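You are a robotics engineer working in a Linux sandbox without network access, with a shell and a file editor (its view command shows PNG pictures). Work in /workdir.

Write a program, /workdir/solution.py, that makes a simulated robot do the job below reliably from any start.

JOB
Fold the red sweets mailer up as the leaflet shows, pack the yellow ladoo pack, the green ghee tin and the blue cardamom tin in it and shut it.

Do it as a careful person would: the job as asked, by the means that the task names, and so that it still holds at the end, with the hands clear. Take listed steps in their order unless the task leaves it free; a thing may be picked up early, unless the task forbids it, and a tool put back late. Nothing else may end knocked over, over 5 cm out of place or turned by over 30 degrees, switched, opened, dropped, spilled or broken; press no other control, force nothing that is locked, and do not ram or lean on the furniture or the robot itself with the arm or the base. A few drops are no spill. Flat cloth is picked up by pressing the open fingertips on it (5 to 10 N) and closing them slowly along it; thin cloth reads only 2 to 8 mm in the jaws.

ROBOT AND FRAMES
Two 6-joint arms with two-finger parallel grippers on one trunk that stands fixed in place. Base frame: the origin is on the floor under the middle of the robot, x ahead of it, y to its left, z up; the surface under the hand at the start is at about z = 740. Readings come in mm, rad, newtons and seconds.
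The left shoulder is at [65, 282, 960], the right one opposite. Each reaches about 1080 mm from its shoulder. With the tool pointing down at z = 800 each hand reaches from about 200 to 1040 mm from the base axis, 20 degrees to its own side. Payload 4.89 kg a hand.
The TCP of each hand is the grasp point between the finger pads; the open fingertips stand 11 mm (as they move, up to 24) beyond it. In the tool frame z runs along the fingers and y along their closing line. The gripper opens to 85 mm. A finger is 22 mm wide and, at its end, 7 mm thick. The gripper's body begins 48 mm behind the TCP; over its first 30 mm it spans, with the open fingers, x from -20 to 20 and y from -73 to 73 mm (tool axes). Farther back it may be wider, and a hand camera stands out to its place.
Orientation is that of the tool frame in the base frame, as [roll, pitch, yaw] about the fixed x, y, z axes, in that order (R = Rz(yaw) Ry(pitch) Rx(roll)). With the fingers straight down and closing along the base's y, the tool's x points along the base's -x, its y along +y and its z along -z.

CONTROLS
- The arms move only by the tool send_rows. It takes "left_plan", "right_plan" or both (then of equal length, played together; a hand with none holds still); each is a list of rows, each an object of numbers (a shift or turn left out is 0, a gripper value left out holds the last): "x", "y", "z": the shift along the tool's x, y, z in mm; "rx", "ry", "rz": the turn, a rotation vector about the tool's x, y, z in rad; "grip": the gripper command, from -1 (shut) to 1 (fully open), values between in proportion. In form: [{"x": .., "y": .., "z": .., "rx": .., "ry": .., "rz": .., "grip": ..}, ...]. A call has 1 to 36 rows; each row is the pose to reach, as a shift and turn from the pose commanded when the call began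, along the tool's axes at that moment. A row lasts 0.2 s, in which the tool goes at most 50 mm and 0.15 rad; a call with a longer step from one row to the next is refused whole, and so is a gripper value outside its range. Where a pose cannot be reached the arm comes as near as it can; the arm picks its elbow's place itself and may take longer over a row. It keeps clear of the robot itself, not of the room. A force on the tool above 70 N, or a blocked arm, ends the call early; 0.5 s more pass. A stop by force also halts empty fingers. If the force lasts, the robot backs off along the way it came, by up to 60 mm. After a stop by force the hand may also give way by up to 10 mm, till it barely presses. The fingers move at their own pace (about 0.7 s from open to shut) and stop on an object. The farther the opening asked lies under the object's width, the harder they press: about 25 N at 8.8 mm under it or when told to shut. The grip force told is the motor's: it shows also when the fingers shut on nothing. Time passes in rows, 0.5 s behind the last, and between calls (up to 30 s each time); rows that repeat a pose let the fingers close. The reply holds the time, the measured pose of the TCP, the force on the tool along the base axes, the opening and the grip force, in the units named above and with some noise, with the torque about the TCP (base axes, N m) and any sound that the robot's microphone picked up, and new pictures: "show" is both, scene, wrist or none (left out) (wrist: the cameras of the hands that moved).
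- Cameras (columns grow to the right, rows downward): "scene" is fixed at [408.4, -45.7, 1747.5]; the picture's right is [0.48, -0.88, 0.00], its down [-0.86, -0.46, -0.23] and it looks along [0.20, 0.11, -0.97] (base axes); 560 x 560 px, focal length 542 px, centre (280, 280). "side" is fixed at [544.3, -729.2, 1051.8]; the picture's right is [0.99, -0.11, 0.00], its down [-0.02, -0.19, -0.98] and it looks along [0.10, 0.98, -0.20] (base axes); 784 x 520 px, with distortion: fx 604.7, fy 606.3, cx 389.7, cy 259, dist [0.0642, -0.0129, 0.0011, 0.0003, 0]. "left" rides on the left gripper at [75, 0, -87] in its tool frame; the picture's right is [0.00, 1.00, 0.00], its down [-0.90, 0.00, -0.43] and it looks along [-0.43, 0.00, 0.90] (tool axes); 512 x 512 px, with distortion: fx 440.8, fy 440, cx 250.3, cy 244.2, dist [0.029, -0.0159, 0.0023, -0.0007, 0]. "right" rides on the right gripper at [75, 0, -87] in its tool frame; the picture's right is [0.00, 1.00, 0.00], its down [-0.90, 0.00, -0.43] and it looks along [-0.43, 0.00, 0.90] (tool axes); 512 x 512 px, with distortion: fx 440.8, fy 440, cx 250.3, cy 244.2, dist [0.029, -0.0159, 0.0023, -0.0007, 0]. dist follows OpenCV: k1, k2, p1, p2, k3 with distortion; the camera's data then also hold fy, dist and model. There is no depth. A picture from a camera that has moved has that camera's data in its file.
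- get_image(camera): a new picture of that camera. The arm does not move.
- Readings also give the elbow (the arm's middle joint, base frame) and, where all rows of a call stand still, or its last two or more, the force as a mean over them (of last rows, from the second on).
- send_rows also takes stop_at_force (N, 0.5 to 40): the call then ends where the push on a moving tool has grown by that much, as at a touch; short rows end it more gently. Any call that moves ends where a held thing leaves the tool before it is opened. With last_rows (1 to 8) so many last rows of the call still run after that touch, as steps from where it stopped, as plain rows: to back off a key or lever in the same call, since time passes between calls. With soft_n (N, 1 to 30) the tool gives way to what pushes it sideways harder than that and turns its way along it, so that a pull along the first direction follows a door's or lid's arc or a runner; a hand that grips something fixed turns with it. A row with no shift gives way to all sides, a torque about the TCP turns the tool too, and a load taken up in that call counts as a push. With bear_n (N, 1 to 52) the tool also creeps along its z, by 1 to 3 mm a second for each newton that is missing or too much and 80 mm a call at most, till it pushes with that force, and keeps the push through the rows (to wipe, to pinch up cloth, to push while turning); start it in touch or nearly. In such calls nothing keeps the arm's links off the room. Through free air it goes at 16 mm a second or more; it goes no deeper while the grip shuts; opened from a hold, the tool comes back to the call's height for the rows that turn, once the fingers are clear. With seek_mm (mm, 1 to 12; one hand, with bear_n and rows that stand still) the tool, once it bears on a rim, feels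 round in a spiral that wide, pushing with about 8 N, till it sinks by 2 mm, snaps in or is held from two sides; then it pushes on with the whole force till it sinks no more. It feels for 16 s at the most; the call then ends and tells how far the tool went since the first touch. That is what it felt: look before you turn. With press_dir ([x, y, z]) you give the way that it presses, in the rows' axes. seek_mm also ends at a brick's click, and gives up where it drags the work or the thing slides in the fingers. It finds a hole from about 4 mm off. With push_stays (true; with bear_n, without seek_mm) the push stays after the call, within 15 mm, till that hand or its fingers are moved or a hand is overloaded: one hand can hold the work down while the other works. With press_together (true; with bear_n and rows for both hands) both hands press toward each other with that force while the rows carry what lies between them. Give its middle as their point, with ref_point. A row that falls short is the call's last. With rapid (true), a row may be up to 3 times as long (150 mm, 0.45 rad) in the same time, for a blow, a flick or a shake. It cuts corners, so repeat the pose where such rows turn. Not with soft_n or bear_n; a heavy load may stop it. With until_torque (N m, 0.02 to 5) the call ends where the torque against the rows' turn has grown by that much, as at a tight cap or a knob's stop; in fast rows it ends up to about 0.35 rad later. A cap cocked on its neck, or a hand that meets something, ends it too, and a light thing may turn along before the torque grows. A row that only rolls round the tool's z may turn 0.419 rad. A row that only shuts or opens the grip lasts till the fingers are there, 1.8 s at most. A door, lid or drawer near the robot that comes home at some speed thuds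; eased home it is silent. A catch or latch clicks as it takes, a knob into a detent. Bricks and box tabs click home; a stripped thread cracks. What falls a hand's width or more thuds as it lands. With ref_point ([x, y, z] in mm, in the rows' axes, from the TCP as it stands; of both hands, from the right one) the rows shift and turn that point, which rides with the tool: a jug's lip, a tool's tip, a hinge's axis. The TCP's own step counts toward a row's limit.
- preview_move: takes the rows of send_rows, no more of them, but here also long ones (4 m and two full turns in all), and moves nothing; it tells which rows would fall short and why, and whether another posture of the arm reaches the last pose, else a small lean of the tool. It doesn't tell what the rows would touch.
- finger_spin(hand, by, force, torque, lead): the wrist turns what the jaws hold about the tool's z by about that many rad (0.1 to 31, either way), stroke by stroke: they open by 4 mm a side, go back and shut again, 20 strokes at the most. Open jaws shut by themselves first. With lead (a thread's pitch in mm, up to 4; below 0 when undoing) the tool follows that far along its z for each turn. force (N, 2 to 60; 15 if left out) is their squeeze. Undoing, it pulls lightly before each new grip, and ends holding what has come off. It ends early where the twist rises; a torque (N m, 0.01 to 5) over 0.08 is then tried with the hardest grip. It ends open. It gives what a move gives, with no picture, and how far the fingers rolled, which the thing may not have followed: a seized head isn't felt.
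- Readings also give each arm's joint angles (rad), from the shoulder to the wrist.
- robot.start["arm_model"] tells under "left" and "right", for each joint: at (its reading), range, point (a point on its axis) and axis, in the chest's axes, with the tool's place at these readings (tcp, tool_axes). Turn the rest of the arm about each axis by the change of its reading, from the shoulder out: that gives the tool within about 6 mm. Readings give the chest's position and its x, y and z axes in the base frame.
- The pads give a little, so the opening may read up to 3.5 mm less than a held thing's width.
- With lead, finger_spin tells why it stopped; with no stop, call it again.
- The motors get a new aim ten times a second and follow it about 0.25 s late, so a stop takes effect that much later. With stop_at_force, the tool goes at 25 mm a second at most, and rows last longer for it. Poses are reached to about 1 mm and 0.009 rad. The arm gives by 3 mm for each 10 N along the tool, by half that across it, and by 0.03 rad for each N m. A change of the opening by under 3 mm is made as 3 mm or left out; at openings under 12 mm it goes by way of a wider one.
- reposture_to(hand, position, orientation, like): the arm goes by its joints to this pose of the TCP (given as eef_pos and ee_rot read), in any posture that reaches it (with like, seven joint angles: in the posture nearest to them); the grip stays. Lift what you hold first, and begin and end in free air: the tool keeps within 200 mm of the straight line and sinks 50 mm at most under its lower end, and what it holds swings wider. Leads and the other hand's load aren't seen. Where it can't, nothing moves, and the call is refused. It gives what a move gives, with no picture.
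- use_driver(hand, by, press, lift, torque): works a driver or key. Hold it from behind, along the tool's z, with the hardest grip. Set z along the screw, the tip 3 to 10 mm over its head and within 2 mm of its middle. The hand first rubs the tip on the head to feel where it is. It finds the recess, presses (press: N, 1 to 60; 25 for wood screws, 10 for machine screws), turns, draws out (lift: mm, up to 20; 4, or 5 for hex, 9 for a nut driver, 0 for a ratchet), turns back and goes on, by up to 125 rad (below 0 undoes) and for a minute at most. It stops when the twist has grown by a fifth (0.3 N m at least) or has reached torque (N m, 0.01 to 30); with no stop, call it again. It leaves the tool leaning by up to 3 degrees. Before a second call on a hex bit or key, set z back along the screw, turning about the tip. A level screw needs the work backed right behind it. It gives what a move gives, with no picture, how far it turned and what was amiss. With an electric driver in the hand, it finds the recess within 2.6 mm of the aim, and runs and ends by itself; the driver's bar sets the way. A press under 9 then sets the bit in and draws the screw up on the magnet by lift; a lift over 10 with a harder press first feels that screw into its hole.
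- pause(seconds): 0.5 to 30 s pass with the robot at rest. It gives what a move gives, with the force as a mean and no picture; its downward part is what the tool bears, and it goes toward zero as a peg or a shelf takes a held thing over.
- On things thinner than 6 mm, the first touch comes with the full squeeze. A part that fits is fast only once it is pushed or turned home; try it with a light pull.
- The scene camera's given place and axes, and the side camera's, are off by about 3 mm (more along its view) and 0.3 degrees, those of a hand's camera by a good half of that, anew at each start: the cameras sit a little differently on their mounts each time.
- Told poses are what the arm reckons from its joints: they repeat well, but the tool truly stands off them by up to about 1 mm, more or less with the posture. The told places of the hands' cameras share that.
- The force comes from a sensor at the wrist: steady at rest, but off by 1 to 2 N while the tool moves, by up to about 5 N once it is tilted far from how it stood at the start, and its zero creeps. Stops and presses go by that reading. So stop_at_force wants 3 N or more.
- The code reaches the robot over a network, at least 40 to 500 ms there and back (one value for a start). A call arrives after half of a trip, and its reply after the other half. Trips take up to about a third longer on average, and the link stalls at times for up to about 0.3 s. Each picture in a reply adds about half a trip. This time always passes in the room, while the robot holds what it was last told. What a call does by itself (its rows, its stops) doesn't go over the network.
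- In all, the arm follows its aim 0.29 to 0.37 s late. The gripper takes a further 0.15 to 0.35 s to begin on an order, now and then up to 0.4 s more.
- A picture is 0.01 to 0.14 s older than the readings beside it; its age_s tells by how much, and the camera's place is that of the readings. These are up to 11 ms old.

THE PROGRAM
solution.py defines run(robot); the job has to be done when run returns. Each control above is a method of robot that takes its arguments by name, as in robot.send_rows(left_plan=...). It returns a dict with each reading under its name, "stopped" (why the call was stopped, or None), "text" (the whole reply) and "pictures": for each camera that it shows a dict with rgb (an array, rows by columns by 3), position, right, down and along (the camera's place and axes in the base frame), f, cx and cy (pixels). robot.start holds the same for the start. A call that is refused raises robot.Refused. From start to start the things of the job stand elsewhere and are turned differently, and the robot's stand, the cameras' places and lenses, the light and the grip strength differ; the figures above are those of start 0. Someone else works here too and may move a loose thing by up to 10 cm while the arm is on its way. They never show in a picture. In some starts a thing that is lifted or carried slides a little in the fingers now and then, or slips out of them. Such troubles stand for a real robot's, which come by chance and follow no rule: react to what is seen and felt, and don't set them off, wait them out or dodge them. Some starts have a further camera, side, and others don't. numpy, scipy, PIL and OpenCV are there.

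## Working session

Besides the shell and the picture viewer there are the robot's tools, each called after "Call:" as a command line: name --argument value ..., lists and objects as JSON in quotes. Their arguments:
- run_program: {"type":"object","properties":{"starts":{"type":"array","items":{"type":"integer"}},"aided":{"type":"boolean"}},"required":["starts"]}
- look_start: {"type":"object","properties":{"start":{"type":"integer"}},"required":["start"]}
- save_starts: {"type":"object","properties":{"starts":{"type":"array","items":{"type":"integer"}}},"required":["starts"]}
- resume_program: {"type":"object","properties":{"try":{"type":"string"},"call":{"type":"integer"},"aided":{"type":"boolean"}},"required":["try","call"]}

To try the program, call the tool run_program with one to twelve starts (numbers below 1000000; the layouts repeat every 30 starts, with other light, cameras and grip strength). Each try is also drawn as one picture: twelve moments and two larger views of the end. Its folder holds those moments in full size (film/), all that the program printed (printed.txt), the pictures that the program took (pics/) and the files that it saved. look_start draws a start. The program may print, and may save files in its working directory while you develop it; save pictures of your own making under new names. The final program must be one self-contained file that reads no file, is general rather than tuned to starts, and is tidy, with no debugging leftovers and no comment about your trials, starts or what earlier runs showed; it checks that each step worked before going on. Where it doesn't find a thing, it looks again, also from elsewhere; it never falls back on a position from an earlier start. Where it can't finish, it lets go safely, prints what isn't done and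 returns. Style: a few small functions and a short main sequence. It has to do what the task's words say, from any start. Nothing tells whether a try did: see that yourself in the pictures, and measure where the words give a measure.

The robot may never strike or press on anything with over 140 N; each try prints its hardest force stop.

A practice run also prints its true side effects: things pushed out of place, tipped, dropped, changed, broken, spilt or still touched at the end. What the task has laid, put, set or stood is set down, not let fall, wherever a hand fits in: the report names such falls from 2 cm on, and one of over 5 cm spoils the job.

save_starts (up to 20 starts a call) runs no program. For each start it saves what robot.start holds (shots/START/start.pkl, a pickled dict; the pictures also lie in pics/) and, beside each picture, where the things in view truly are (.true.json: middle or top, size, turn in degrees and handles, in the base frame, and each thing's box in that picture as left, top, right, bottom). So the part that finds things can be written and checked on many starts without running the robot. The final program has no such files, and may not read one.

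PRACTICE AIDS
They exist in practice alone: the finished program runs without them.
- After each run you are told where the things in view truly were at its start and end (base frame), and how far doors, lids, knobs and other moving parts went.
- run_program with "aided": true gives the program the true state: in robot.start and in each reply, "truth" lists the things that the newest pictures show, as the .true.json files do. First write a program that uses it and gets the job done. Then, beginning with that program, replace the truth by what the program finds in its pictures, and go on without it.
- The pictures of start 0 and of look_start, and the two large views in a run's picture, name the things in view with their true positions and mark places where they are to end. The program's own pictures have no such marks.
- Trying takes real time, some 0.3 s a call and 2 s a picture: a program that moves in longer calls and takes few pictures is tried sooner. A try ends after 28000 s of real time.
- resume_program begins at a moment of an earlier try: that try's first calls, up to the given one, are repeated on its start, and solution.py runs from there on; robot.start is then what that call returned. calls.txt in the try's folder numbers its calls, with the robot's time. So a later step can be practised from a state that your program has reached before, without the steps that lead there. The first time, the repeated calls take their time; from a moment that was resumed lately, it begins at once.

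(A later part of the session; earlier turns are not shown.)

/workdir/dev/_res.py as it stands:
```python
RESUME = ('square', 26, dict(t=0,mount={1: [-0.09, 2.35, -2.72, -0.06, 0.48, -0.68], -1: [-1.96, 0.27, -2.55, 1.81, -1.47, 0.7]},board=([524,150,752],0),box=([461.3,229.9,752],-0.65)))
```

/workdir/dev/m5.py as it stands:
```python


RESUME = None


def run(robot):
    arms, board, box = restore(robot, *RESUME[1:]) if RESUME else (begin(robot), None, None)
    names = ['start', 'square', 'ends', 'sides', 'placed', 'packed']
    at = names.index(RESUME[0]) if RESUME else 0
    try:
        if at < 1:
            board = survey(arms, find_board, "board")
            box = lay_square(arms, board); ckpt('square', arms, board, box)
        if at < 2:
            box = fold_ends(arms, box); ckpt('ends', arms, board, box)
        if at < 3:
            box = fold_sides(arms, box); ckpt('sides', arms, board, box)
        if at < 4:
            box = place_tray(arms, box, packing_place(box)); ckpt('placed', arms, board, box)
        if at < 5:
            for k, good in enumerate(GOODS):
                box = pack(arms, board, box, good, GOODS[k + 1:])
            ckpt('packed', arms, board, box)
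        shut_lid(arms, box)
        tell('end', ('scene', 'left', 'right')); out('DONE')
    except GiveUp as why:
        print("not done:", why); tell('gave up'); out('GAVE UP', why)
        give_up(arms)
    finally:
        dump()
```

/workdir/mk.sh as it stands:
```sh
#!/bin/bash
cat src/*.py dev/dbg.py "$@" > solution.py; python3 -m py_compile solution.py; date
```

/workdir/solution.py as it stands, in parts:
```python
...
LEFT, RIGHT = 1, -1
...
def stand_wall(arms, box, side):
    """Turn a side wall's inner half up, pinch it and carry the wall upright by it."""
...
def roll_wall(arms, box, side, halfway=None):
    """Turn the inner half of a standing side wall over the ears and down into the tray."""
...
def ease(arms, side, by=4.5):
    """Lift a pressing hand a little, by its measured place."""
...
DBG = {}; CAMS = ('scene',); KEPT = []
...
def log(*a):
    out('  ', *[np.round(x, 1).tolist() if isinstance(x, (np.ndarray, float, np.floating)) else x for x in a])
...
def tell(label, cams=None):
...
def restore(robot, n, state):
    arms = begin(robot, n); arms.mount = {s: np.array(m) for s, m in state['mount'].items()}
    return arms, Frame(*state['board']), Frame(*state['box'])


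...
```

Call:
run_program --starts '[61,70,74,75,89,81,63,65]' --aided true

```text
start 61: the program ran to its end; ended at 706 s after 353 calls; force stops 0; side effects: none; picture: runs/060_start61/film.png
truly, at the start (base frame, mm): red sweets mailer middle [537.0, 248.0, 753.0], turned -150.0 degrees; yellow ladoo pack middle [626.0, -101.0, 770.0], turned 171.0 degrees; red sweets mailer inside top [539.0, 245.0, 755.0], turned -150.0 degrees; green ghee tin middle [472.0, -160.0, 770.0], turned 9.0 degrees; blue cardamom tin middle [402.0, 13.0, 767.0], turned 16.0 degrees; red sweets mailer left front ear middle [593.0, 384.0, 753.0], turned to -0.0 degrees (shut 90.0, open 0.0); red sweets mailer left outer wall middle [646.0, 311.0, 753.0], turned to 0.0 degrees (shut 90.0, open 0.0); red sweets mailer left wall top middle [676.0, 328.0, 753.0], turned to -0.0 degrees (shut 90.0, open 0.0); red sweets mailer left inner wall middle [706.0, 345.0, 753.0], turned to -0.0 degrees (shut 90.0, open 0.0); red sweets mailer front wall middle [492.0, 326.0, 753.0], turned to 0.0 degrees (shut 90.0, open 0.0); red sweets mailer left back ear middle [683.0, 229.0, 753.0], turned to 0.0 degrees (shut 90.0, open 0.0); red sweets mailer back wall middle [583.0, 170.0, 753.0], turned to -0.0 degrees (shut 90.0, open 0.0); pale packing board middle [545.0, 159.0, 746.0], turned -90.0 degrees; red sweets mailer left lid wing middle [719.0, 145.0, 753.0], turned to 0.0 degrees (shut 90.0, open 0.0); teal t-shirt middle [878.0, 490.0, 775.0], its own corners (two of the hem, then the upper outer ends) [[797.0, 495.0, 742.0], [873.0, 513.0, 741.0], [894.0, 392.0, 741.0], [817.0, 563.0, 743.0]], the middle of its top edge [970.0, 437.0, 742.0], 17% lying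 open; red sweets mailer right lid wing middle [536.0, 40.0, 753.0], turned to 0.0 degrees (shut 90.0, open 0.0)
truly, at the end (base frame, mm): red sweets mailer middle [598.0, 144.0, 753.0], turned -89.0 degrees; yellow ladoo pack middle [601.0, 142.0, 773.0], turned -179.0 degrees; red sweets mailer inside top [602.0, 144.0, 755.0], turned -89.0 degrees; green ghee tin middle [590.0, 194.0, 773.0], turned 10.0 degrees; blue cardamom tin middle [595.0, 92.0, 770.0], turned 13.0 degrees; red sweets mailer right wall top middle [600.0, 54.0, 816.0], turned to 92.6 degrees (shut 90.0, open 0.0); red sweets mailer left wall top middle [595.0, 234.0, 817.0], turned to 88.6 degrees (shut 90.0, open 0.0); red sweets mailer right outer wall middle [600.0, 50.0, 785.0], turned to 89.6 degrees (shut 90.0, open 0.0); red sweets mailer right lid wing middle [600.0, 61.0, 791.0], turned to 89.0 degrees (shut 90.0, open 0.0); red sweets mailer left outer wall middle [595.0, 237.0, 785.0], turned to 89.6 degrees (shut 90.0, open 0.0); red sweets mailer right inner wall middle [600.0, 57.0, 785.0], turned to 86.7 degrees (shut 90.0, open 0.0); red sweets mailer right front ear middle [567.0, 53.0, 784.0], turned to 89.5 degrees (shut 90.0, open 0.0); red sweets mailer right back ear middle [632.0, 55.0, 783.0], turned to 89.5 degrees (shut 90.0, open 0.0); red sweets mailer left lid wing middle [596.0, 226.0, 791.0], turned to 89.0 degrees (shut 90.0, open 0.0); red sweets mailer left inner wall middle [595.0, 230.0, 786.0], turned to 90.7 degrees (shut 90.0, open 0.0); red sweets mailer left front ear middle [562.0, 233.0, 784.0], turned to 89.5 degrees (shut 90.0, open 0.0)
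truly, parts that move: red sweets mailer left front ear turns from 90 (shut) to 0 (open) degrees: -0 at the start, -5.1 to 172 on the way, 89.5 at the end; red sweets mailer left outer wall turns from 90 (shut) to 0 (open) degrees: 0 at the start, 0 to 90.5 on the way, 89.6 at the end; red sweets mailer left wall top turns from 90 (shut) to 0 (open) degrees: -0 at the start, -0 to 91.4 on the way, 88.6 at the end; red sweets mailer left inner wall turns from 90 (shut) to 0 (open) degrees: -0 at the start, -0 to 126.7 on the way, 90.7 at the end; red sweets mailer front wall turns from 90 (shut) to 0 (open) degrees: 0 at the start, 0 to 137.4 on the way, 89.2 at the end; red sweets mailer left back ear turns from 90 (shut) to 0 (open) degrees: 0 at the start, 0 to 170.7 on the way, 89.5 at the end; red sweets mailer back wall turns from 90 (shut) to 0 (open) degrees: -0 at the start, -0 to 92.3 on the way, 91.1 at the end; red sweets mailer left lid wing turns from 90 (shut) to 0 (open) degrees: 0 at the start, -0.3 to 97.1 on the way, 89 at the end

start 70: the program ran to its end; ended at 671 s after 329 calls; force stops 0; side effects: none; picture: runs/060_start70/film.png
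truly, at the start (base frame, mm): red sweets mailer middle [550.0, 220.0, 753.0], turned -129.0 degrees; yellow ladoo pack middle [688.0, -159.0, 770.0], turned -96.0 degrees; red sweets mailer inside top [553.0, 217.0, 755.0], turned -129.0 degrees; green ghee tin middle [567.0, -224.0, 770.0], turned -115.0 degrees; blue cardamom tin middle [575.0, -147.0, 767.0], turned 56.0 degrees; red sweets mailer right outer wall middle [471.0, 123.0, 753.0], turned to 0.0 degrees (shut 90.0, open 0.0); red sweets mailer front wall middle [480.0, 277.0, 753.0], turned to 0.0 degrees (shut 90.0, open 0.0); red sweets mailer back wall middle [620.0, 163.0, 753.0], turned to -0.0 degrees (shut 90.0, open 0.0); red sweets mailer right front ear middle [408.0, 186.0, 753.0], turned to -0.0 degrees (shut 90.0, open 0.0); red sweets mailer right back ear middle [546.0, 73.0, 753.0], turned to 0.0 degrees (shut 90.0, open 0.0); red sweets mailer right wall top middle [449.0, 96.0, 753.0], turned to -0.0 degrees (shut 90.0, open 0.0); pale packing board middle [580.0, 73.0, 746.0], turned -92.0 degrees; red sweets mailer left outer wall middle [629.0, 317.0, 753.0], turned to 0.0 degrees (shut 90.0, open 0.0); red sweets mailer right inner wall middle [428.0, 69.0, 753.0], turned to -0.0 degrees (shut 90.0, open 0.0); red sweets mailer left front ear middle [554.0, 366.0, 753.0], turned to -0.0 degrees (shut 90.0, open 0.0); red sweets mailer left back ear middle [692.0, 254.0, 753.0], turned to 0.0 degrees (shut 90.0, open 0.0)
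truly, at the end (base frame, mm): red sweets mailer middle [602.0, 144.0, 753.0], turned -89.0 degrees; yellow ladoo pack middle [605.0, 143.0, 773.0], turned -179.0 degrees; red sweets mailer inside top [606.0, 144.0, 755.0], turned -89.0 degrees; green ghee tin middle [592.0, 194.0, 773.0], turned -113.0 degrees; blue cardamom tin middle [595.0, 94.0, 770.0], turned 116.0 degrees; red sweets mailer right wall top middle [604.0, 54.0, 816.0], turned to 92.5 degrees (shut 90.0, open 0.0); red sweets mailer left wall top middle [599.0, 234.0, 816.0], turned to 92.2 degrees (shut 90.0, open 0.0); red sweets mailer right outer wall middle [604.0, 51.0, 785.0], turned to 89.6 degrees (shut 90.0, open 0.0); red sweets mailer right lid wing middle [604.0, 62.0, 791.0], turned to 89.0 degrees (shut 90.0, open 0.0); red sweets mailer right inner wall middle [604.0, 58.0, 785.0], turned to 86.9 degrees (shut 90.0, open 0.0); red sweets mailer right front ear middle [571.0, 53.0, 784.0], turned to 89.5 degrees (shut 90.0, open 0.0); red sweets mailer left outer wall middle [599.0, 238.0, 785.0], turned to 89.6 degrees (shut 90.0, open 0.0); red sweets mailer right back ear middle [636.0, 55.0, 783.0], turned to 89.5 degrees (shut 90.0, open 0.0); red sweets mailer left lid wing middle [600.0, 226.0, 791.0], turned to 89.0 degrees (shut 90.0, open 0.0); red sweets mailer left inner wall middle [599.0, 230.0, 785.0], turned to 87.2 degrees (shut 90.0, open 0.0); red sweets mailer left front ear middle [566.0, 233.0, 784.0], turned to 89.5 degrees (shut 90.0, open 0.0)
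truly, parts that move: red sweets mailer right outer wall turns from 90 (shut) to 0 (open) degrees: 0 at the start, 0 to 90.4 on the way, 89.6 at the end; red sweets mailer front wall turns from 90 (shut) to 0 (open) degrees: 0 at the start, 0 to 137.2 on the way, 89.3 at the end; red sweets mailer back wall turns from 90 (shut) to 0 (open) degrees: -0 at the start, -0 to 92.3 on the way, 91.1 at the end; red sweets mailer right front ear turns from 90 (shut) to 0 (open) degrees: -0 at the start, -4.8 to 172 on the way, 89.5 at the end; red sweets mailer right back ear turns from 90 (shut) to 0 (open) degrees: 0 at the start, 0 to 171 on the way, 89.5 at the end; red sweets mailer right wall top turns from 90 (shut) to 0 (open) degrees: -0 at the start, -0 to 96.9 on the way, 92.5 at the end; red sweets mailer left outer wall turns from 90 (shut) to 0 (open) degrees: 0 at the start, 0 to 90.4 on the way, 89.6 at the end; red sweets mailer right inner wall turns from 90 (shut) to 0 (open) degrees: -0 at the start, -0 to 106.1 on the way, 86.9 at the end

start 74: the program ran to its end; ended at 720 s after 347 calls; force stops 0; side effects: none; picture: runs/060_start74/film.png
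truly, at the start (base frame, mm): red sweets mailer middle [620.0, 177.0, 753.0], turned 23.0 degrees; yellow ladoo pack middle [698.0, -202.0, 770.0], turned -179.0 degrees; red sweets mailer inside top [618.0, 181.0, 755.0], turned 23.0 degrees; green ghee tin middle [500.0, -234.0, 770.0], turned 7.0 degrees; blue cardamom tin middle [505.0, -78.0, 767.0], turned -129.0 degrees; red sweets mailer back wall middle [584.0, 260.0, 753.0], turned to -0.0 degrees (shut 90.0, open 0.0); red sweets mailer lid middle [549.0, 342.0, 753.0], turned to 0.0 degrees (shut 90.0, open 0.0); red sweets mailer left back ear middle [478.0, 213.0, 753.0], turned to 0.0 degrees (shut 90.0, open 0.0); red sweets mailer left lid wing middle [452.0, 300.0, 753.0], turned to 0.0 degrees (shut 90.0, open 0.0); red sweets mailer right back ear middle [691.0, 305.0, 753.0], turned to 0.0 degrees (shut 90.0, open 0.0); red sweets mailer left front ear middle [549.0, 49.0, 753.0], turned to -0.0 degrees (shut 90.0, open 0.0); red sweets mailer right lid wing middle [645.0, 384.0, 753.0], turned to 0.0 degrees (shut 90.0, open 0.0); red sweets mailer tuck flap middle [515.0, 420.0, 753.0], turned to 0.0 degrees (shut 90.0, open 0.0); red sweets mailer left outer wall middle [505.0, 127.0, 753.0], turned to 0.0 degrees (shut 90.0, open 0.0); red sweets mailer left wall top middle [473.0, 114.0, 753.0], turned to -0.0 degrees (shut 90.0, open 0.0); red sweets mailer right outer wall middle [735.0, 227.0, 753.0], turned to 0.0 degrees (shut 90.0, open 0.0)
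truly, at the end (base frame, mm): red sweets mailer middle [604.0, 142.0, 753.0], turned -88.0 degrees; yellow ladoo pack middle [609.0, 140.0, 773.0], turned -179.0 degrees; red sweets mailer inside top [608.0, 142.0, 755.0], turned -88.0 degrees; green ghee tin middle [594.0, 191.0, 773.0], turned 9.0 degrees; blue cardamom tin middle [597.0, 90.0, 770.0], turned -129.0 degrees; red sweets mailer right wall top middle [606.0, 52.0, 816.0], turned to 92.7 degrees (shut 90.0, open 0.0); red sweets mailer left wall top middle [601.0, 232.0, 816.0], turned to 90.9 degrees (shut 90.0, open 0.0); red sweets mailer right outer wall middle [607.0, 48.0, 785.0], turned to 89.6 degrees (shut 90.0, open 0.0); red sweets mailer right lid wing middle [607.0, 59.0, 791.0], turned to 89.0 degrees (shut 90.0, open 0.0); red sweets mailer left outer wall middle [601.0, 235.0, 785.0], turned to 89.6 degrees (shut 90.0, open 0.0); red sweets mailer right inner wall middle [606.0, 55.0, 785.0], turned to 86.6 degrees (shut 90.0, open 0.0); red sweets mailer right front ear middle [573.0, 51.0, 784.0], turned to 89.5 degrees (shut 90.0, open 0.0); red sweets mailer right back ear middle [639.0, 53.0, 783.0], turned to 89.5 degrees (shut 90.0, open 0.0); red sweets mailer left lid wing middle [601.0, 224.0, 791.0], turned to 89.0 degrees (shut 90.0, open 0.0); red sweets mailer left inner wall middle [601.0, 228.0, 785.0], turned to 88.4 degrees (shut 90.0, open 0.0); red sweets mailer left front ear middle [567.0, 231.0, 784.0], turned to 89.5 degrees (shut 90.0, open 0.0)
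truly, parts that move: red sweets mailer back wall turns from 90 (shut) to 0 (open) degrees: -0 at the start, -0 to 92.3 on the way, 91.2 at the end; red sweets mailer lid turns from 90 (shut) to 0 (open) degrees: 0 at the start, -50.2 to 91.1 on the way, 91.1 at the end; red sweets mailer left back ear turns from 90 (shut) to 0 (open) degrees: 0 at the start, 0 to 170.4 on the way, 89.5 at the end; red sweets mailer left lid wing turns from 90 (shut) to 0 (open) degrees: 0 at the start, -0.5 to 96 on the way, 89 at the end; red sweets mailer right back ear turns from 90 (shut) to 0 (open) degrees: 0 at the start, 0 to 170.7 on the way, 89.5 at the end; red sweets mailer left front ear turns from 90 (shut) to 0 (open) degrees: -0 at the start, -4.4 to 172 on the way, 89.5 at the end; red sweets mailer right lid wing turns from 90 (shut) to 0 (open) degrees: 0 at the start, -0.1 to 97.2 on the way, 89 at the end; red sweets mailer tuck flap turns from 90 (shut) to 0 (open) degrees: 0 at the start, -0.4 to 115.6 on the way, 88.5 at the end

start 75: the program ran to its end; ended at 673 s after 337 calls; force stops 0; side effects: none; picture: runs/060_start75/film.png
truly, at the start (base frame, mm): red sweets mailer middle [532.0, 87.0, 753.0], turned 177.0 degrees; yellow ladoo pack middle [560.0, -316.0, 770.0], turned 100.0 degrees; red sweets mailer inside top [532.0, 83.0, 755.0], turned 177.0 degrees; green ghee tin middle [401.0, -297.0, 770.0], turned -107.0 degrees; blue cardamom tin middle [400.0, -220.0, 767.0], turned 162.0 degrees; red sweets mailer front wall middle [537.0, 177.0, 753.0], turned to 0.0 degrees (shut 90.0, open 0.0); red sweets mailer back wall middle [527.0, -4.0, 753.0], turned to -0.0 degrees (shut 90.0, open 0.0); red sweets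 mailer left outer wall middle [657.0, 80.0, 753.0], turned to -0.0 degrees (shut 90.0, open 0.0); pale packing board middle [524.0, 0.0, 746.0], turned -90.0 degrees; red sweets mailer left front ear middle [653.0, 169.0, 753.0], turned to -0.0 degrees (shut 90.0, open 0.0); red sweets mailer left back ear middle [643.0, -9.0, 753.0], turned to 0.0 degrees (shut 90.0, open 0.0); red sweets mailer left wall top middle [692.0, 78.0, 753.0], turned to -0.0 degrees (shut 90.0, open 0.0); red sweets mailer right outer wall middle [407.0, 94.0, 753.0], turned to 0.0 degrees (shut 90.0, open 0.0); red sweets mailer right front ear middle [421.0, 183.0, 753.0], turned to -0.0 degrees (shut 90.0, open 0.0); red sweets mailer right back ear middle [411.0, 5.0, 753.0], turned to 0.0 degrees (shut 90.0, open 0.0); red sweets mailer left inner wall middle [726.0, 76.0, 753.0], turned to -0.0 degrees (shut 90.0, open 0.0)
truly, at the end (base frame, mm): red sweets mailer middle [597.0, 75.0, 753.0], turned -88.0 degrees; yellow ladoo pack middle [600.0, 72.0, 773.0], turned -179.0 degrees; red sweets mailer inside top [601.0, 75.0, 755.0], turned -88.0 degrees; green ghee tin middle [587.0, 124.0, 773.0], turned -105.0 degrees; blue cardamom tin middle [590.0, 23.0, 770.0], turned 163.0 degrees; red sweets mailer right wall top middle [600.0, -15.0, 816.0], turned to 92.7 degrees (shut 90.0, open 0.0); red sweets mailer left wall top middle [594.0, 165.0, 817.0], turned to 89.8 degrees (shut 90.0, open 0.0); red sweets mailer right outer wall middle [600.0, -19.0, 785.0], turned to 89.6 degrees (shut 90.0, open 0.0); red sweets mailer right lid wing middle [600.0, -7.0, 791.0], turned to 89.0 degrees (shut 90.0, open 0.0); red sweets mailer left outer wall middle [594.0, 168.0, 785.0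], turned to 89.6 degrees (shut 90.0, open 0.0); red sweets mailer right front ear middle [567.0, -16.0, 784.0], turned to 89.5 degrees (shut 90.0, open 0.0); red sweets mailer right inner wall middle [600.0, -11.0, 785.0], turned to 86.7 degrees (shut 90.0, open 0.0); red sweets mailer right back ear middle [632.0, -14.0, 783.0], turned to 89.5 degrees (shut 90.0, open 0.0); red sweets mailer left lid wing middle [595.0, 157.0, 791.0], turned to 89.0 degrees (shut 90.0, open 0.0); red sweets mailer left inner wall middle [594.0, 161.0, 786.0], turned to 89.6 degrees (shut 90.0, open 0.0); red sweets mailer left front ear middle [561.0, 164.0, 784.0], turned to 89.5 degrees (shut 90.0, open 0.0)
truly, parts that move: red sweets mailer front wall turns from 90 (shut) to 0 (open) degrees: 0 at the start, 0 to 137.9 on the way, 89.2 at the end; red sweets mailer back wall turns from 90 (shut) to 0 (open) degrees: -0 at the start, -0 to 92.3 on the way, 91.1 at the end; red sweets mailer left outer wall turns from 90 (shut) to 0 (open) degrees: -0 at the start, -0 to 90.5 on the way, 89.6 at the end; red sweets mailer left front ear turns from 90 (shut) to 0 (open) degrees: -0 at the start, -6 to 172 on the way, 89.5 at the end; red sweets mailer left back ear turns from 90 (shut) to 0 (open) degrees: 0 at the start, 0 to 170.9 on the way, 89.5 at the end; red sweets mailer left wall top turns from 90 (shut) to 0 (open) degrees: -0 at the start, -0 to 92.5 on the way, 89.8 at the end; red sweets mailer right outer wall turns from 90 (shut) to 0 (open) degrees: 0 at the start, 0 to 90.4 on the way, 89.6 at the end; red sweets mailer right front ear turns from 90 (shut) to 0 (open) degrees: -0 at the start, -6 to 172 on the way, 89.5 at the end

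start 89: the program ran to its end; ended at 657 s after 336 calls; force stops 0; side effects: none; picture: runs/060_start89/film.png
truly, at the start (base frame, mm): red sweets mailer middle [542.0, 188.0, 753.0], turned -60.0 degrees; yellow ladoo pack middle [669.0, -228.0, 770.0], turned -128.0 degrees; red sweets mailer inside top [545.0, 190.0, 755.0], turned -60.0 degrees; green ghee tin middle [415.0, -300.0, 770.0], turned -26.0 degrees; blue cardamom tin middle [530.0, -127.0, 767.0], turned 52.0 degrees; red sweets mailer back wall middle [620.0, 233.0, 753.0], turned to -0.0 degrees (shut 90.0, open 0.0); red sweets mailer lid middle [696.0, 278.0, 753.0], turned to 0.0 degrees (shut 90.0, open 0.0); red sweets mailer left back ear middle [560.0, 333.0, 753.0], turned to 0.0 degrees (shut 90.0, open 0.0); red sweets mailer right back ear middle [677.0, 132.0, 753.0], turned to 0.0 degrees (shut 90.0, open 0.0); red sweets mailer left lid wing middle [644.0, 370.0, 753.0], turned to 0.0 degrees (shut 90.0, open 0.0); red sweets mailer left outer wall middle [478.0, 295.0, 753.0], turned to 0.0 degrees (shut 90.0, open 0.0); red sweets mailer right lid wing middle [750.0, 188.0, 753.0], turned to 0.0 degrees (shut 90.0, open 0.0); red sweets mailer right outer wall middle [605.0, 80.0, 753.0], turned to 0.0 degrees (shut 90.0, open 0.0); red sweets mailer left wall top middle [461.0, 326.0, 753.0], turned to -0.0 degrees (shut 90.0, open 0.0); red sweets mailer front wall middle [464.0, 142.0, 753.0], turned to 0.0 degrees (shut 90.0, open 0.0); red sweets mailer tuck flap middle [770.0, 321.0, 753.0], turned to 0.0 degrees (shut 90.0, open 0.0)
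truly, at the end (base frame, mm): red sweets mailer middle [603.0, 122.0, 753.0], turned -89.0 degrees; yellow ladoo pack middle [605.0, 121.0, 773.0], turned 180.0 degrees; red sweets mailer inside top [607.0, 122.0, 755.0], turned -89.0 degrees; green ghee tin middle [594.0, 171.0, 773.0], turned -26.0 degrees; blue cardamom tin middle [594.0, 71.0, 770.0], turned 52.0 degrees; red sweets mailer right wall top middle [603.0, 32.0, 816.0], turned to 92.3 degrees (shut 90.0, open 0.0); red sweets mailer left wall top middle [602.0, 212.0, 816.0], turned to 92.0 degrees (shut 90.0, open 0.0); red sweets mailer right outer wall middle [603.0, 29.0, 785.0], turned to 89.6 degrees (shut 90.0, open 0.0); red sweets mailer right lid wing middle [604.0, 40.0, 791.0], turned to 89.0 degrees (shut 90.0, open 0.0); red sweets mailer left outer wall middle [602.0, 216.0, 785.0], turned to 89.6 degrees (shut 90.0, open 0.0); red sweets mailer right inner wall middle [603.0, 36.0, 785.0], turned to 87.0 degrees (shut 90.0, open 0.0); red sweets mailer right front ear middle [570.0, 32.0, 784.0], turned to 89.5 degrees (shut 90.0, open 0.0); red sweets mailer right back ear middle [636.0, 32.0, 783.0], turned to 89.5 degrees (shut 90.0, open 0.0); red sweets mailer left lid wing middle [602.0, 204.0, 791.0], turned to 89.0 degrees (shut 90.0, open 0.0); red sweets mailer left inner wall middle [602.0, 208.0, 785.0], turned to 87.3 degrees (shut 90.0, open 0.0); red sweets mailer left front ear middle [569.0, 212.0, 784.0], turned to 89.5 degrees (shut 90.0, open 0.0)
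truly, parts that move: red sweets mailer back wall turns from 90 (shut) to 0 (open) degrees: -0 at the start, -0 to 92.3 on the way, 91.2 at the end; red sweets mailer lid turns from 90 (shut) to 0 (open) degrees: 0 at the start, -48.2 to 91.1 on the way, 91.1 at the end; red sweets mailer left back ear turns from 90 (shut) to 0 (open) degrees: 0 at the start, 0 to 169.4 on the way, 89.5 at the end; red sweets mailer right back ear turns from 90 (shut) to 0 (open) degrees: 0 at the start, 0 to 172 on the way, 89.5 at the end; red sweets mailer left lid wing turns from 90 (shut) to 0 (open) degrees: 0 at the start, -0.5 to 96.2 on the way, 89 at the end; red sweets mailer left outer wall turns from 90 (shut) to 0 (open) degrees: 0 at the start, 0 to 90.4 on the way, 89.6 at the end; red sweets mailer right lid wing turns from 90 (shut) to 0 (open) degrees: 0 at the start, 0 to 96.2 on the way, 89 at the end; red sweets mailer right outer wall turns from 90 (shut) to 0 (open) degrees: 0 at the start, 0 to 90.4 on the way, 89.6 at the end

start 81: the program ran to its end; ended at 853 s after 392 calls; force stops 0; side effects: none; picture: runs/060_start81/film.png
truly, at the start (base frame, mm): red sweets mailer middle [660.0, 258.0, 753.0], turned -35.0 degrees; yellow ladoo pack middle [737.0, -28.0, 770.0], turned 30.0 degrees; red sweets mailer inside top [662.0, 261.0, 755.0], turned -35.0 degrees; green ghee tin middle [544.0, -75.0, 770.0], turned 16.0 degrees; blue cardamom tin middle [590.0, 17.0, 767.0], turned -123.0 degrees; red sweets mailer left lid wing middle [678.0, 466.0, 753.0], turned to 0.0 degrees (shut 90.0, open 0.0); red sweets mailer left back ear middle [617.0, 398.0, 753.0], turned to 0.0 degrees (shut 90.0, open 0.0); red sweets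 mailer lid middle [764.0, 404.0, 753.0], turned to 0.0 degrees (shut 90.0, open 0.0); red sweets mailer back wall middle [712.0, 332.0, 753.0], turned to -0.0 degrees (shut 90.0, open 0.0); red sweets mailer tuck flap middle [813.0, 474.0, 753.0], turned to 0.0 degrees (shut 90.0, open 0.0); red sweets mailer left outer wall middle [558.0, 330.0, 753.0], turned to 0.0 degrees (shut 90.0, open 0.0); red sweets mailer left wall top middle [529.0, 351.0, 753.0], turned to -0.0 degrees (shut 90.0, open 0.0); red sweets mailer right lid wing middle [850.0, 344.0, 753.0], turned to 0.0 degrees (shut 90.0, open 0.0); red sweets mailer left inner wall middle [501.0, 371.0, 753.0], turned to -0.0 degrees (shut 90.0, open 0.0); red sweets mailer right back ear middle [806.0, 263.0, 753.0], turned to 0.0 degrees (shut 90.0, open 0.0); red sweets mailer left front ear middle [513.0, 253.0, 753.0], turned to -0.0 degrees (shut 90.0, open 0.0)
truly, at the end (base frame, mm): red sweets mailer middle [602.0, 142.0, 753.0], turned -89.0 degrees; yellow ladoo pack middle [608.0, 138.0, 773.0], turned 1.0 degrees; red sweets mailer inside top [606.0, 142.0, 755.0], turned -89.0 degrees; green ghee tin middle [594.0, 190.0, 773.0], turned 15.0 degrees; blue cardamom tin middle [598.0, 89.0, 770.0], turned -123.0 degrees; red sweets mailer right wall top middle [604.0, 52.0, 816.0], turned to 92.4 degrees (shut 90.0, open 0.0); red sweets mailer left wall top middle [601.0, 232.0, 816.0], turned to 92.1 degrees (shut 90.0, open 0.0); red sweets mailer right outer wall middle [604.0, 49.0, 785.0], turned to 89.6 degrees (shut 90.0, open 0.0); red sweets mailer left outer wall middle [601.0, 236.0, 785.0], turned to 89.6 degrees (shut 90.0, open 0.0); red sweets mailer right lid wing middle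 [604.0, 60.0, 791.0], turned to 89.0 degrees (shut 90.0, open 0.0); red sweets mailer right inner wall middle [604.0, 56.0, 785.0], turned to 87.0 degrees (shut 90.0, open 0.0); red sweets mailer right front ear middle [571.0, 51.0, 784.0], turned to 89.5 degrees (shut 90.0, open 0.0); red sweets mailer right back ear middle [636.0, 53.0, 783.0], turned to 89.5 degrees (shut 90.0, open 0.0); red sweets mailer left lid wing middle [601.0, 224.0, 791.0], turned to 89.0 degrees (shut 90.0, open 0.0); red sweets mailer left inner wall middle [601.0, 228.0, 785.0], turned to 87.3 degrees (shut 90.0, open 0.0); red sweets mailer left front ear middle [568.0, 232.0, 784.0], turned to 89.5 degrees (shut 90.0, open 0.0)
truly, parts that move: red sweets mailer left lid wing turns from 90 (shut) to 0 (open) degrees: 0 at the start, 0 to 96.1 on the way, 89 at the end; red sweets mailer left back ear turns from 90 (shut) to 0 (open) degrees: 0 at the start, 0 to 171.2 on the way, 89.5 at the end; red sweets mailer lid turns from 90 (shut) to 0 (open) degrees: 0 at the start, -50 to 91.2 on the way, 91.2 at the end; red sweets mailer back wall turns from 90 (shut) to 0 (open) degrees: -0 at the start, -0 to 92.3 on the way, 91.1 at the end; red sweets mailer tuck flap turns from 90 (shut) to 0 (open) degrees: 0 at the start, -0.4 to 117.9 on the way, 88.4 at the end; red sweets mailer left outer wall turns from 90 (shut) to 0 (open) degrees: 0 at the start, 0 to 90.4 on the way, 89.6 at the end; red sweets mailer left wall top turns from 90 (shut) to 0 (open) degrees: -0 at the start, -0 to 98.4 on the way, 92.1 at the end; red sweets mailer right lid wing turns from 90 (shut) to 0 (open) degrees: 0 at the start, -0.8 to 96.4 on the way, 89 at the end

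start 63: the program ran to its end; ended at 746 s after 346 calls; force stops 0; side effects: none; picture: runs/060_start63/film.png
truly, at the start (base frame, mm): red sweets mailer middle [445.0, 250.0, 753.0], turned -107.0 degrees; yellow ladoo pack middle [559.0, -184.0, 770.0], turned -87.0 degrees; red sweets mailer inside top [449.0, 249.0, 755.0], turned -107.0 degrees; green ghee tin middle [590.0, -48.0, 770.0], turned -143.0 degrees; blue cardamom tin middle [351.0, -177.0, 767.0], turned -26.0 degrees; red sweets mailer left back ear middle [564.0, 335.0, 753.0], turned to 0.0 degrees (shut 90.0, open 0.0); red sweets mailer left lid wing middle [648.0, 298.0, 753.0], turned to 0.0 degrees (shut 90.0, open 0.0); red sweets mailer left inner wall middle [502.0, 436.0, 753.0], turned to -0.0 degrees (shut 90.0, open 0.0); red sweets mailer left wall top middle [492.0, 403.0, 753.0], turned to -0.0 degrees (shut 90.0, open 0.0); red sweets mailer left outer wall middle [482.0, 370.0, 753.0], turned to 0.0 degrees (shut 90.0, open 0.0); teal t-shirt middle [878.0, 490.0, 775.0], its own corners (two of the hem, then the upper outer ends) [[797.0, 495.0, 742.0], [873.0, 513.0, 741.0], [894.0, 392.0, 741.0], [817.0, 563.0, 743.0]], the middle of its top edge [970.0, 437.0, 742.0], 17% lying open; red sweets mailer lid middle [617.0, 198.0, 753.0], turned to 0.0 degrees (shut 90.0, open 0.0); red sweets mailer back wall middle [532.0, 223.0, 753.0], turned to -0.0 degrees (shut 90.0, open 0.0); red sweets mailer tuck flap middle [698.0, 173.0, 753.0], turned to 0.0 degrees (shut 90.0, open 0.0); red sweets mailer left front ear middle [394.0, 387.0, 753.0], turned to -0.0 degrees (shut 90.0, open 0.0); red sweets mailer right lid wing middle [586.0, 97.0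, 753.0], turned to 0.0 degrees (shut 90.0, open 0.0)
truly, at the end (base frame, mm): red sweets mailer middle [581.0, 175.0, 753.0], turned -90.0 degrees; yellow ladoo pack middle [586.0, 169.0, 773.0], turned 0.0 degrees; red sweets mailer inside top [585.0, 175.0, 755.0], turned -90.0 degrees; green ghee tin middle [573.0, 223.0, 773.0], turned 133.0 degrees; blue cardamom tin middle [575.0, 123.0, 770.0], turned -26.0 degrees; red sweets mailer right wall top middle [581.0, 85.0, 816.0], turned to 92.3 degrees (shut 90.0, open 0.0); red sweets mailer left wall top middle [582.0, 266.0, 817.0], turned to 89.5 degrees (shut 90.0, open 0.0); red sweets mailer right outer wall middle [581.0, 82.0, 785.0], turned to 89.6 degrees (shut 90.0, open 0.0); red sweets mailer right lid wing middle [581.0, 93.0, 791.0], turned to 89.0 degrees (shut 90.0, open 0.0); red sweets mailer left outer wall middle [582.0, 269.0, 785.0], turned to 89.6 degrees (shut 90.0, open 0.0); red sweets mailer right inner wall middle [581.0, 89.0, 785.0], turned to 87.0 degrees (shut 90.0, open 0.0); red sweets mailer right front ear middle [548.0, 86.0, 784.0], turned to 89.5 degrees (shut 90.0, open 0.0); red sweets mailer right back ear middle [613.0, 85.0, 783.0], turned to 89.5 degrees (shut 90.0, open 0.0); red sweets mailer left lid wing middle [582.0, 258.0, 791.0], turned to 89.0 degrees (shut 90.0, open 0.0); red sweets mailer left inner wall middle [582.0, 262.0, 786.0], turned to 89.8 degrees (shut 90.0, open 0.0); red sweets mailer left front ear middle [549.0, 266.0, 784.0], turned to 89.5 degrees (shut 90.0, open 0.0)
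truly, parts that move: red sweets mailer left back ear turns from 90 (shut) to 0 (open) degrees: 0 at the start, 0 to 171.7 on the way, 89.5 at the end; red sweets mailer left lid wing turns from 90 (shut) to 0 (open) degrees: 0 at the start, -0.5 to 96.2 on the way, 89 at the end; red sweets mailer left inner wall turns from 90 (shut) to 0 (open) degrees: -0 at the start, -0 to 127.3 on the way, 89.8 at the end; red sweets mailer left wall top turns from 90 (shut) to 0 (open) degrees: -0 at the start, -0 to 92.3 on the way, 89.5 at the end; red sweets mailer left outer wall turns from 90 (shut) to 0 (open) degrees: 0 at the start, 0 to 90.5 on the way, 89.6 at the end; red sweets mailer lid turns from 90 (shut) to 0 (open) degrees: 0 at the start, -48.9 to 91.2 on the way, 91.2 at the end; red sweets mailer back wall turns from 90 (shut) to 0 (open) degrees: -0 at the start, -0 to 92.3 on the way, 91.1 at the end; red sweets mailer tuck flap turns from 90 (shut) to 0 (open) degrees: 0 at the start, -0.2 to 120.2 on the way, 88.4 at the end

start 65: the program ran to its end; ended at 452 s after 202 calls; force stops 1, the hardest at 72 N; side effects: none; picture: runs/060_start65/film.png
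truly, at the start (base frame, mm): red sweets mailer middle [439.0, 138.0, 753.0], turned -90.0 degrees; yellow ladoo pack middle [607.0, -160.0, 770.0], turned 36.0 degrees; red sweets mailer inside top [443.0, 138.0, 755.0], turned -90.0 degrees; green ghee tin middle [496.0, -148.0, 770.0], turned 122.0 degrees; blue cardamom tin middle [432.0, -302.0, 759.0], turned 179.0 degrees; red sweets mailer left back ear middle [527.0, 255.0, 753.0], turned to 0.0 degrees (shut 90.0, open 0.0); red sweets mailer left outer wall middle [438.0, 263.0, 753.0], turned to 0.0 degrees (shut 90.0, open 0.0); red sweets mailer left wall top middle [437.0, 298.0, 753.0], turned to -0.0 degrees (shut 90.0, open 0.0); red sweets mailer back wall middle [529.0, 139.0, 753.0], turned to -0.0 degrees (shut 90.0, open 0.0); red sweets mailer left lid wing middle [618.0, 245.0, 753.0], turned to 0.0 degrees (shut 90.0, open 0.0); red sweets mailer left inner wall middle [437.0, 332.0, 753.0], turned to -0.0 degrees (shut 90.0, open 0.0); red sweets mailer lid middle [618.0, 139.0, 753.0], turned to 0.0 degrees (shut 90.0, open 0.0); red sweets mailer left front ear middle [348.0, 253.0, 753.0], turned to -0.0 degrees (shut 90.0, open 0.0); pale packing board middle [522.0, 64.0, 746.0], turned -90.0 degrees; red sweets mailer front wall middle [348.0, 137.0, 753.0], turned to 0.0 degrees (shut 90.0, open 0.0); red sweets mailer right back ear middle [529.0, 22.0, 753.0], turned to 0.0 degrees (shut 90.0, open 0.0)
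truly, at the end (base frame, mm): red sweets mailer middle [461.0, 152.0, 753.0], turned -83.0 degrees; yellow ladoo pack middle [607.0, -160.0, 770.0], turned 36.0 degrees; red sweets mailer inside top [465.0, 153.0, 755.0], turned -83.0 degrees; green ghee tin middle [493.0, -221.0, 770.0], turned 122.0 degrees; blue cardamom tin middle [432.0, -302.0, 759.0], turned 179.0 degrees; red sweets mailer left inner wall middle [448.0, 257.0, 824.0], turned to 75.5 degrees (shut 90.0, open 0.0); red sweets mailer left wall top middle [445.0, 284.0, 807.0], turned to 25.3 degrees (shut 90.0, open 0.0); red sweets mailer left front ear middle [402.0, 236.0, 792.0], turned to 89.0 degrees (shut 90.0, open 0.0); red sweets mailer left back ear middle [510.0, 250.0, 793.0], turned to 88.1 degrees (shut 90.0, open 0.0); red sweets mailer right front ear middle [425.0, 56.0, 792.0], turned to 88.1 degrees (shut 90.0, open 0.0); red sweets mailer left outer wall middle [447.0, 264.0, 779.0], turned to 52.3 degrees (shut 90.0, open 0.0); red sweets mailer right back ear middle [535.0, 62.0, 792.0], turned to 71.0 degrees (shut 90.0, open 0.0); red sweets mailer right outer wall middle [477.0, 28.0, 754.0], turned to 0.8 degrees (shut 90.0, open 0.0); red sweets mailer front wall middle [389.0, 143.0, 782.0], turned to 64.1 degrees (shut 90.0, open 0.0); red sweets mailer right wall top middle [481.0, -7.0, 754.0], turned to 0.0 degrees (shut 90.0, open 0.0); red sweets mailer back wall middle [542.0, 162.0, 776.0], turned to 46.2 degrees (shut 90.0, open 0.0)
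truly, parts that move: red sweets mailer left back ear turns from 90 (shut) to 0 (open) degrees: 0 at the start, 0 to 170.3 on the way, 88.1 at the end; red sweets mailer left outer wall turns from 90 (shut) to 0 (open) degrees: 0 at the start, 0 to 91.6 on the way, 52.3 at the end; red sweets mailer left wall top turns from 90 (shut) to 0 (open) degrees: -0 at the start, -0 to 38.6 on the way, 25.3 at the end; red sweets mailer back wall turns from 90 (shut) to 0 (open) degrees: -0 at the start, -0 to 92.3 on the way, 46.2 at the end; red sweets mailer left lid wing turns from 90 (shut) to 0 (open) degrees: 0 at the start, 0 to 0 on the way, 0 at the end; red sweets mailer left inner wall turns from 90 (shut) to 0 (open) degrees: -0 at the start, -0 to 126 on the way, 75.5 at the end; red sweets mailer lid turns from 90 (shut) to 0 (open) degrees: 0 at the start, -46.4 to 0 on the way, -21.4 at the end; red sweets mailer left front ear turns from 90 (shut) to 0 (open) degrees: -0 at the start, -6.2 to 172 on the way, 89 at the end
not done: a hand was stopped on its way (stopped in row 5 (left hand): the force on the tool passed its limit at 72 N (the readings are from after the stop); the commanded pose is now the measured one)
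```

```bash
cd /workdir; sed -n '/CKPT ends/,$p' runs/060_start65/log.txt | cut -c1-250; echo; sed -n '/CKPT ends/,/CKPT sides/p' runs/060_start61/log.txt | cut -c1-200 | head -24;  sed -n '/CKPT sides/,/CKPT placed/p' runs/060_start63/log.txt | cut -c1-160; grep -c . runs/060_start63/log.txt;  sed -n '/CKPT placed/,$p' runs/060_start63/log.txt | grep "Frame\|msg" | cut -c1-160
```

```text
CKPT ends 155 {'t': 343.9, 'mount': {1: [-0.65, -0.28, 1.55, 0.75, 0.19, -0.78], -1: [1.28, -0.93, -3.85, 0.7, -0.27, 0.77]}, 'board': ([523.0, 63.0, 752.0], 0.0), 'box': ([461.2, 140.2, 752.0], 2.76)}
   loosen 5.8 [0.3, -3.2, -0.4]
[160] lifted:  | L[0,3,1] R[0,-2,25]
[162] loose:  | L[-1,-2,-1] R[0,-2,25]
   gap 3.2
[164] pinched:  | L[0,-5,-1] R[0,-1,25]
[165] 87:  | L[-1,1,0] R[0,1,22]
[170] 70:  | L[0,-2,2] R[0,1,17]
   ease 4.5 [0.2, 0.4, 9.9]
   ease 2.4 [0.2, 0.5, 8.6]
   ease 0.8 [0.6, 0.6, 8.4]
   ease 0.6 [0.8, 0.3, 8.0]
[175] low:  | L[-1,0,8] R[0,0,8]
   ridge -4.5 34.0 17.9 -2
[186] pressed:  | L[2,4,42] R[2,-2,7]
   ridge -4.5 35.3 17.7 -2
[187] pressed:  | L[4,8,44] R[1,-2,7]
   ridge -8.0 37.2 17.2 -2
[191] pressed:  | L[5,2,46] R[1,-2,6]
   ridge -8.0 49.9 16.9 -2
[192] pressed:  | L[9,8,58] R[0,-2,6]
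   ridge -8.0 48.1 16.9 -2
[193] pressed:  | L[9,3,56] R[0,-2,7]
   ridge -8.0 49.8 16.7 -2
[194] pressed:  | L[10,11,58] R[-1,-2,8]
   msg[195]: stopped in row 5 (left hand): the force on the tool passed its limit at 72 N (the readings are from after the stop); the commanded pose is now the measured one
[195] gave up:  | L[6,2,56] R[-1,-1,8]
GAVE UP a hand was stopped on its way (stopped in row 5 (left hand): the force on the tool passed its limit at 72 N (the readings are from after the stop); the commanded pose is now the measured one)
   msg[201]: stopped in row 3 (right hand): the held thing left the tool; the commanded pose is now the measured one
mounts {1: [-0.65, -0.28, 1.55, 0.75, 0.19, -0.78], -1: [1.28, -0.93, -3.85, 0.7, -0.27, 0.77]}

CKPT ends 174 {'t': 329.6, 'mount': {1: [-0.28, 0.75, 0.77, -1.0, -0.24, -0.79], -1: [-0.82, -0.86, -5.99, 1.44, -1.44, 0.04]}, 'board': ([544.0, 159.0, 752.0], 0.0), 'box': ([491.5, 209.2, 752.0], 4.
   loosen 5.9 [-0.4, -3.8, -0.3]
[185] lifted:  | L[-2,6,4] R[0,0,25]
[187] loose:  | L[1,1,0] R[-1,-1,25]
   gap 2.7
[189] pinched:  | L[0,-2,-1] R[0,0,25]
[190] 87:  | L[1,0,-1] R[0,0,26]
[195] 70:  | L[2,2,2] R[-1,1,26]
   ease 4.5 [1.9, 1.1, 9.3]
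   ease 4.0 [0.2, 0.3, 7.6]
   ease 3.2 [0.0, -1.0, 7.3]
   ease 0.9 [-0.2, -0.5, 7.0]
[200] low:  | L[0,0,1] R[0,0,7]
   msg[201]: stopped in row 20 (left hand): the held thing left the tool; the commanded pose is now the measured one
   ridge 6.1 34.9 18.4 -2
[204] pressed:  | L[1,2,37] R[0,1,4]
   msg[205]: heard: click, click
   ridge 2.6 34.2 12.7 0
[207] pressed:  | L[2,2,36] R[0,0,5]
[208] let go:  | L[0,-1,1] R[0,0,6]
   [216] sees M[495,209,753] y-87.0 t0 bw=89 fw=90 lbe=90 lfe=90 liw=89 low=90 lwt=90 lid=-22 rbe=89 rfe=93
   fit 98.7 [41.9, 34.1]
   [216] Frame((495.3,206.9,752),2.88) error 0.3 -2.1 -0.1
   loosen 5.7 [-0.3, 2.9, -0.9]
CKPT sides 218 {'t': 458.7, 'mount': {1: [-0.25, 0.89, -1.24, -1.18, 0.2, -0.67], -1: [-0.03, 2.62, -4.34, -1.08, -0.82, 0.39]}, 'board': ([523.0, 150.0, 752.0]
   [221] sees M[473,181,753] y-90.0 t0 lfe=90 liw=88 low=90 lwt=91 rbe=90 rfe=90 riw=87 row=90 rwt=92
   fit 100.0 [38.0, 38.0]
   [221] Frame((472.4,180.8,752),-0.07) error -0.6 -0.2 -0.1
   gap 9.5
[223] pinched:  | L[-1,0,1] R[-1,1,-1]
[224] slid:  | L[-1,0,0] R[-1,1,-1]
   [229] sees M[577,144,753] y-90.0 t0 lbe=90 lfe=90 liw=90 low=90 lwt=90 rfe=90 riw=87 row=90 rwt=92
   fit 100.0 [38.0, 38.0]
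   [229] Frame((577.2,144.5,752),-0.43) error 0.2 0.5 -0.4
CKPT placed 229 {'t': 480.4, 'mount': {1: [-0.25, 0.89, -1.24, -1.18, 0.2, -0.67], -1: [-0.03, 2.62, -4.34, -1.08, -0.82, 0.39]}, 'board': ([523.0, 150.0, 752.0
232
   [242] Frame((577.5,144.3,752),-0.20) error 0.5 0.3 -0.2
   [262] Frame((577.3,144.2,752),-0.40) error 0.3 0.2 -0.4
   msg[263]: stopped in row 5 (right hand): the held thing left the tool; the commanded pose is now the measured one
   [281] Frame((555.2,176.1,752),-1.53) error -0.8 0.1 -0.5
   [301] Frame((556.7,176.4,752),-1.59) error -0.3 -0.6 0.4
   [312] Frame((557.2,176.0,752),-1.34) error -0.8 -0.0 -0.3
   [320] Frame((579.0,176.0,752),-1.22) error 0.0 0.0 -0.2
   msg[335]: stopped in row 13 (right hand): the held thing left the tool; the commanded pose is now the measured one
   [343] Frame((580.7,174.9,752),-0.64) error -0.3 -0.1 -0.6
```

```bash
cd /workdir && sed -n '/\[262\]/,/\[281\] Frame/p' runs/060_start63/log.txt | cut -c1-200; sed -n '/\[136\]/,/CKPT ends/p' runs/060_start65/log.txt | cut -c1-200 | tail -22; ls runs/060_start65/film; cat mkres.py
```

```text
   [262] sees M[577,144,753] y-90.0 t0  l[10,-4]
   fit 100.0 [38.0, 38.0]
   [262] Frame((577.3,144.2,752),-0.40) error 0.3 0.2 -0.4
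   msg[263]: stopped in row 5 (right hand): the held thing left the tool; the commanded pose is now the measured one
[264] over:  | L[-1,0,0] R[-1,1,0]
   [266] sees M[577,145,753] y-90.0 t0 lid=-22 l[10,-5]
   covered 100.0
   [268] sees M[577,145,753] y-90.0 t0 lid=-22 l[10,-5]
   [270] sees M[569,165,753] y-85.0 t0 lid=-27 rlw=-5 l[10,-7]
   [272] sees M[556,176,753] y-91.0 t0  l[9,-6]
   good 13.6 [670.5, -18.3, 770.0] 0.0
   gap 44.8
   [279] sees M[556,176,753] y-91.0 t0  l[9,-6]
   fit 42.1 [32.0, 0.0]
   [281] sees M[556,176,753] y-91.0 t0  l[9,-6]
   fit 100.0 [38.0, 38.0]
   [281] Frame((555.2,176.1,752),-1.53) error -0.8 0.1 -0.5
00_0s.png
01_27s.png
02_51s.png
03_77s.png
04_101s.png
05_131s.png
06_159s.png
07_201s.png
08_255s.png
09_319s.png
10_378s.png
11_452s.png
"""mkres.py RUN CKPT main.py : build solution.py to resume at a checkpoint"""
import sys,subprocess
run,name,main=sys.argv[1:4]
l=[x for x in open(f'runs/{run}/log.txt') if x.startswith(f'CKPT {name} ')][-1].split(' ',3)
open('dev/_res.py','w').write(f'RESUME = ({name!r}, {l[2]}, {l[3].strip()})\n')
subprocess.run(['./mk.sh',main,'dev/_res.py']); print('resume',run,'call',l[2],l[3][:12])
```

```bash
cd /workdir && python3 mkres.py 060_start65 ends dev/m5.py && sed -n '/CKPT square/,/CKPT ends/p' runs/060_start65/log.txt | grep "sees\|ears at\|drawn\|on ear" | cut -c1-170 | tail -8; sed -n 150,157p runs/060_start65/calls.txt | cut -c1-120
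```

```text
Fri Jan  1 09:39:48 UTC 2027
resume 060_start65 call 155 {'t': 343.9,
   [106] sees M[464,142,753] y-88.0 t0 fw=63 lfe=97 rbe=91 rfe=97
   [121] sees M[464,142,753] y-88.0 t0 fw=63 lbe=90 lfe=97 rbe=91 rfe=97
   [128] sees M[464,141,753] y-88.0 t0 fw=63 lbe=90 lfe=97 rbe=91 rfe=97
   [145] sees M[463,141,753] y-87.0 t0 bw=92 fw=63 lbe=89 lfe=97 lid=-22
[147] on ear:  | L[-1,-1,1] R[0,-1,0]
[149] drawn:  | L[-1,-1,1] R[-1,-1,8]
   ears at [4.5, -87.5, 40.7]
   [155] sees M[463,140,753] y-87.0 t0 bw=92 fw=92 lid=-21 rbe=92 rfe=96
150 333.5 s send_rows
151 336.1 s send_rows
152 337.4 s send_rows
153 341.4 s send_rows
154 343.9 s send_rows
155 344.3 s get_image
156 349.4 s send_rows
157 351.0 s send_rows
```

```bash
cd /workdir && cat > dev/t1.py <<'EOF'


def run(robot):
    arms, board, box = restore(robot, *RESUME[1:])
    DBG['only'] = ('fw', 'bw', 'lfe', 'lbe', 'low', 'lwt', 'liw', 'rfe', 'rbe'); DBG['digits'] = 1
    try:
        stand_wall(arms, box, LEFT); tell('stood')
        roll_wall(arms, box, LEFT, lambda: (ease(arms, RIGHT), tell('eased', ('scene', 'left', 'right'))))
        tell('low', ('scene', 'left', 'right'))
    except GiveUp as why:
        print(why)
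EOF
cat > mkres.py <<'EOF'
"""mkres.py RUN CKPT main.py [more.py] : build solution.py to resume at a checkpoint"""
import sys,subprocess
run,name=sys.argv[1:3]
l=[x for x in open(f'runs/{run}/log.txt') if x.startswith(f'CKPT {name} ')][-1].split(' ',3)
open('dev/_res.py','w').write(f'RESUME = ({name!r}, {l[2]}, {l[3].strip()})\n')
subprocess.run(['./mk.sh',*sys.argv[3:],'dev/_res.py']); print('resume',run,'call',l[2],l[3][:12])
EOF
python3 mkres.py 060_start65 ends dev/t1.py
```

```text
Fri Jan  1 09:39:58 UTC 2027
resume 060_start65 call 155 {'t': 343.9,
```

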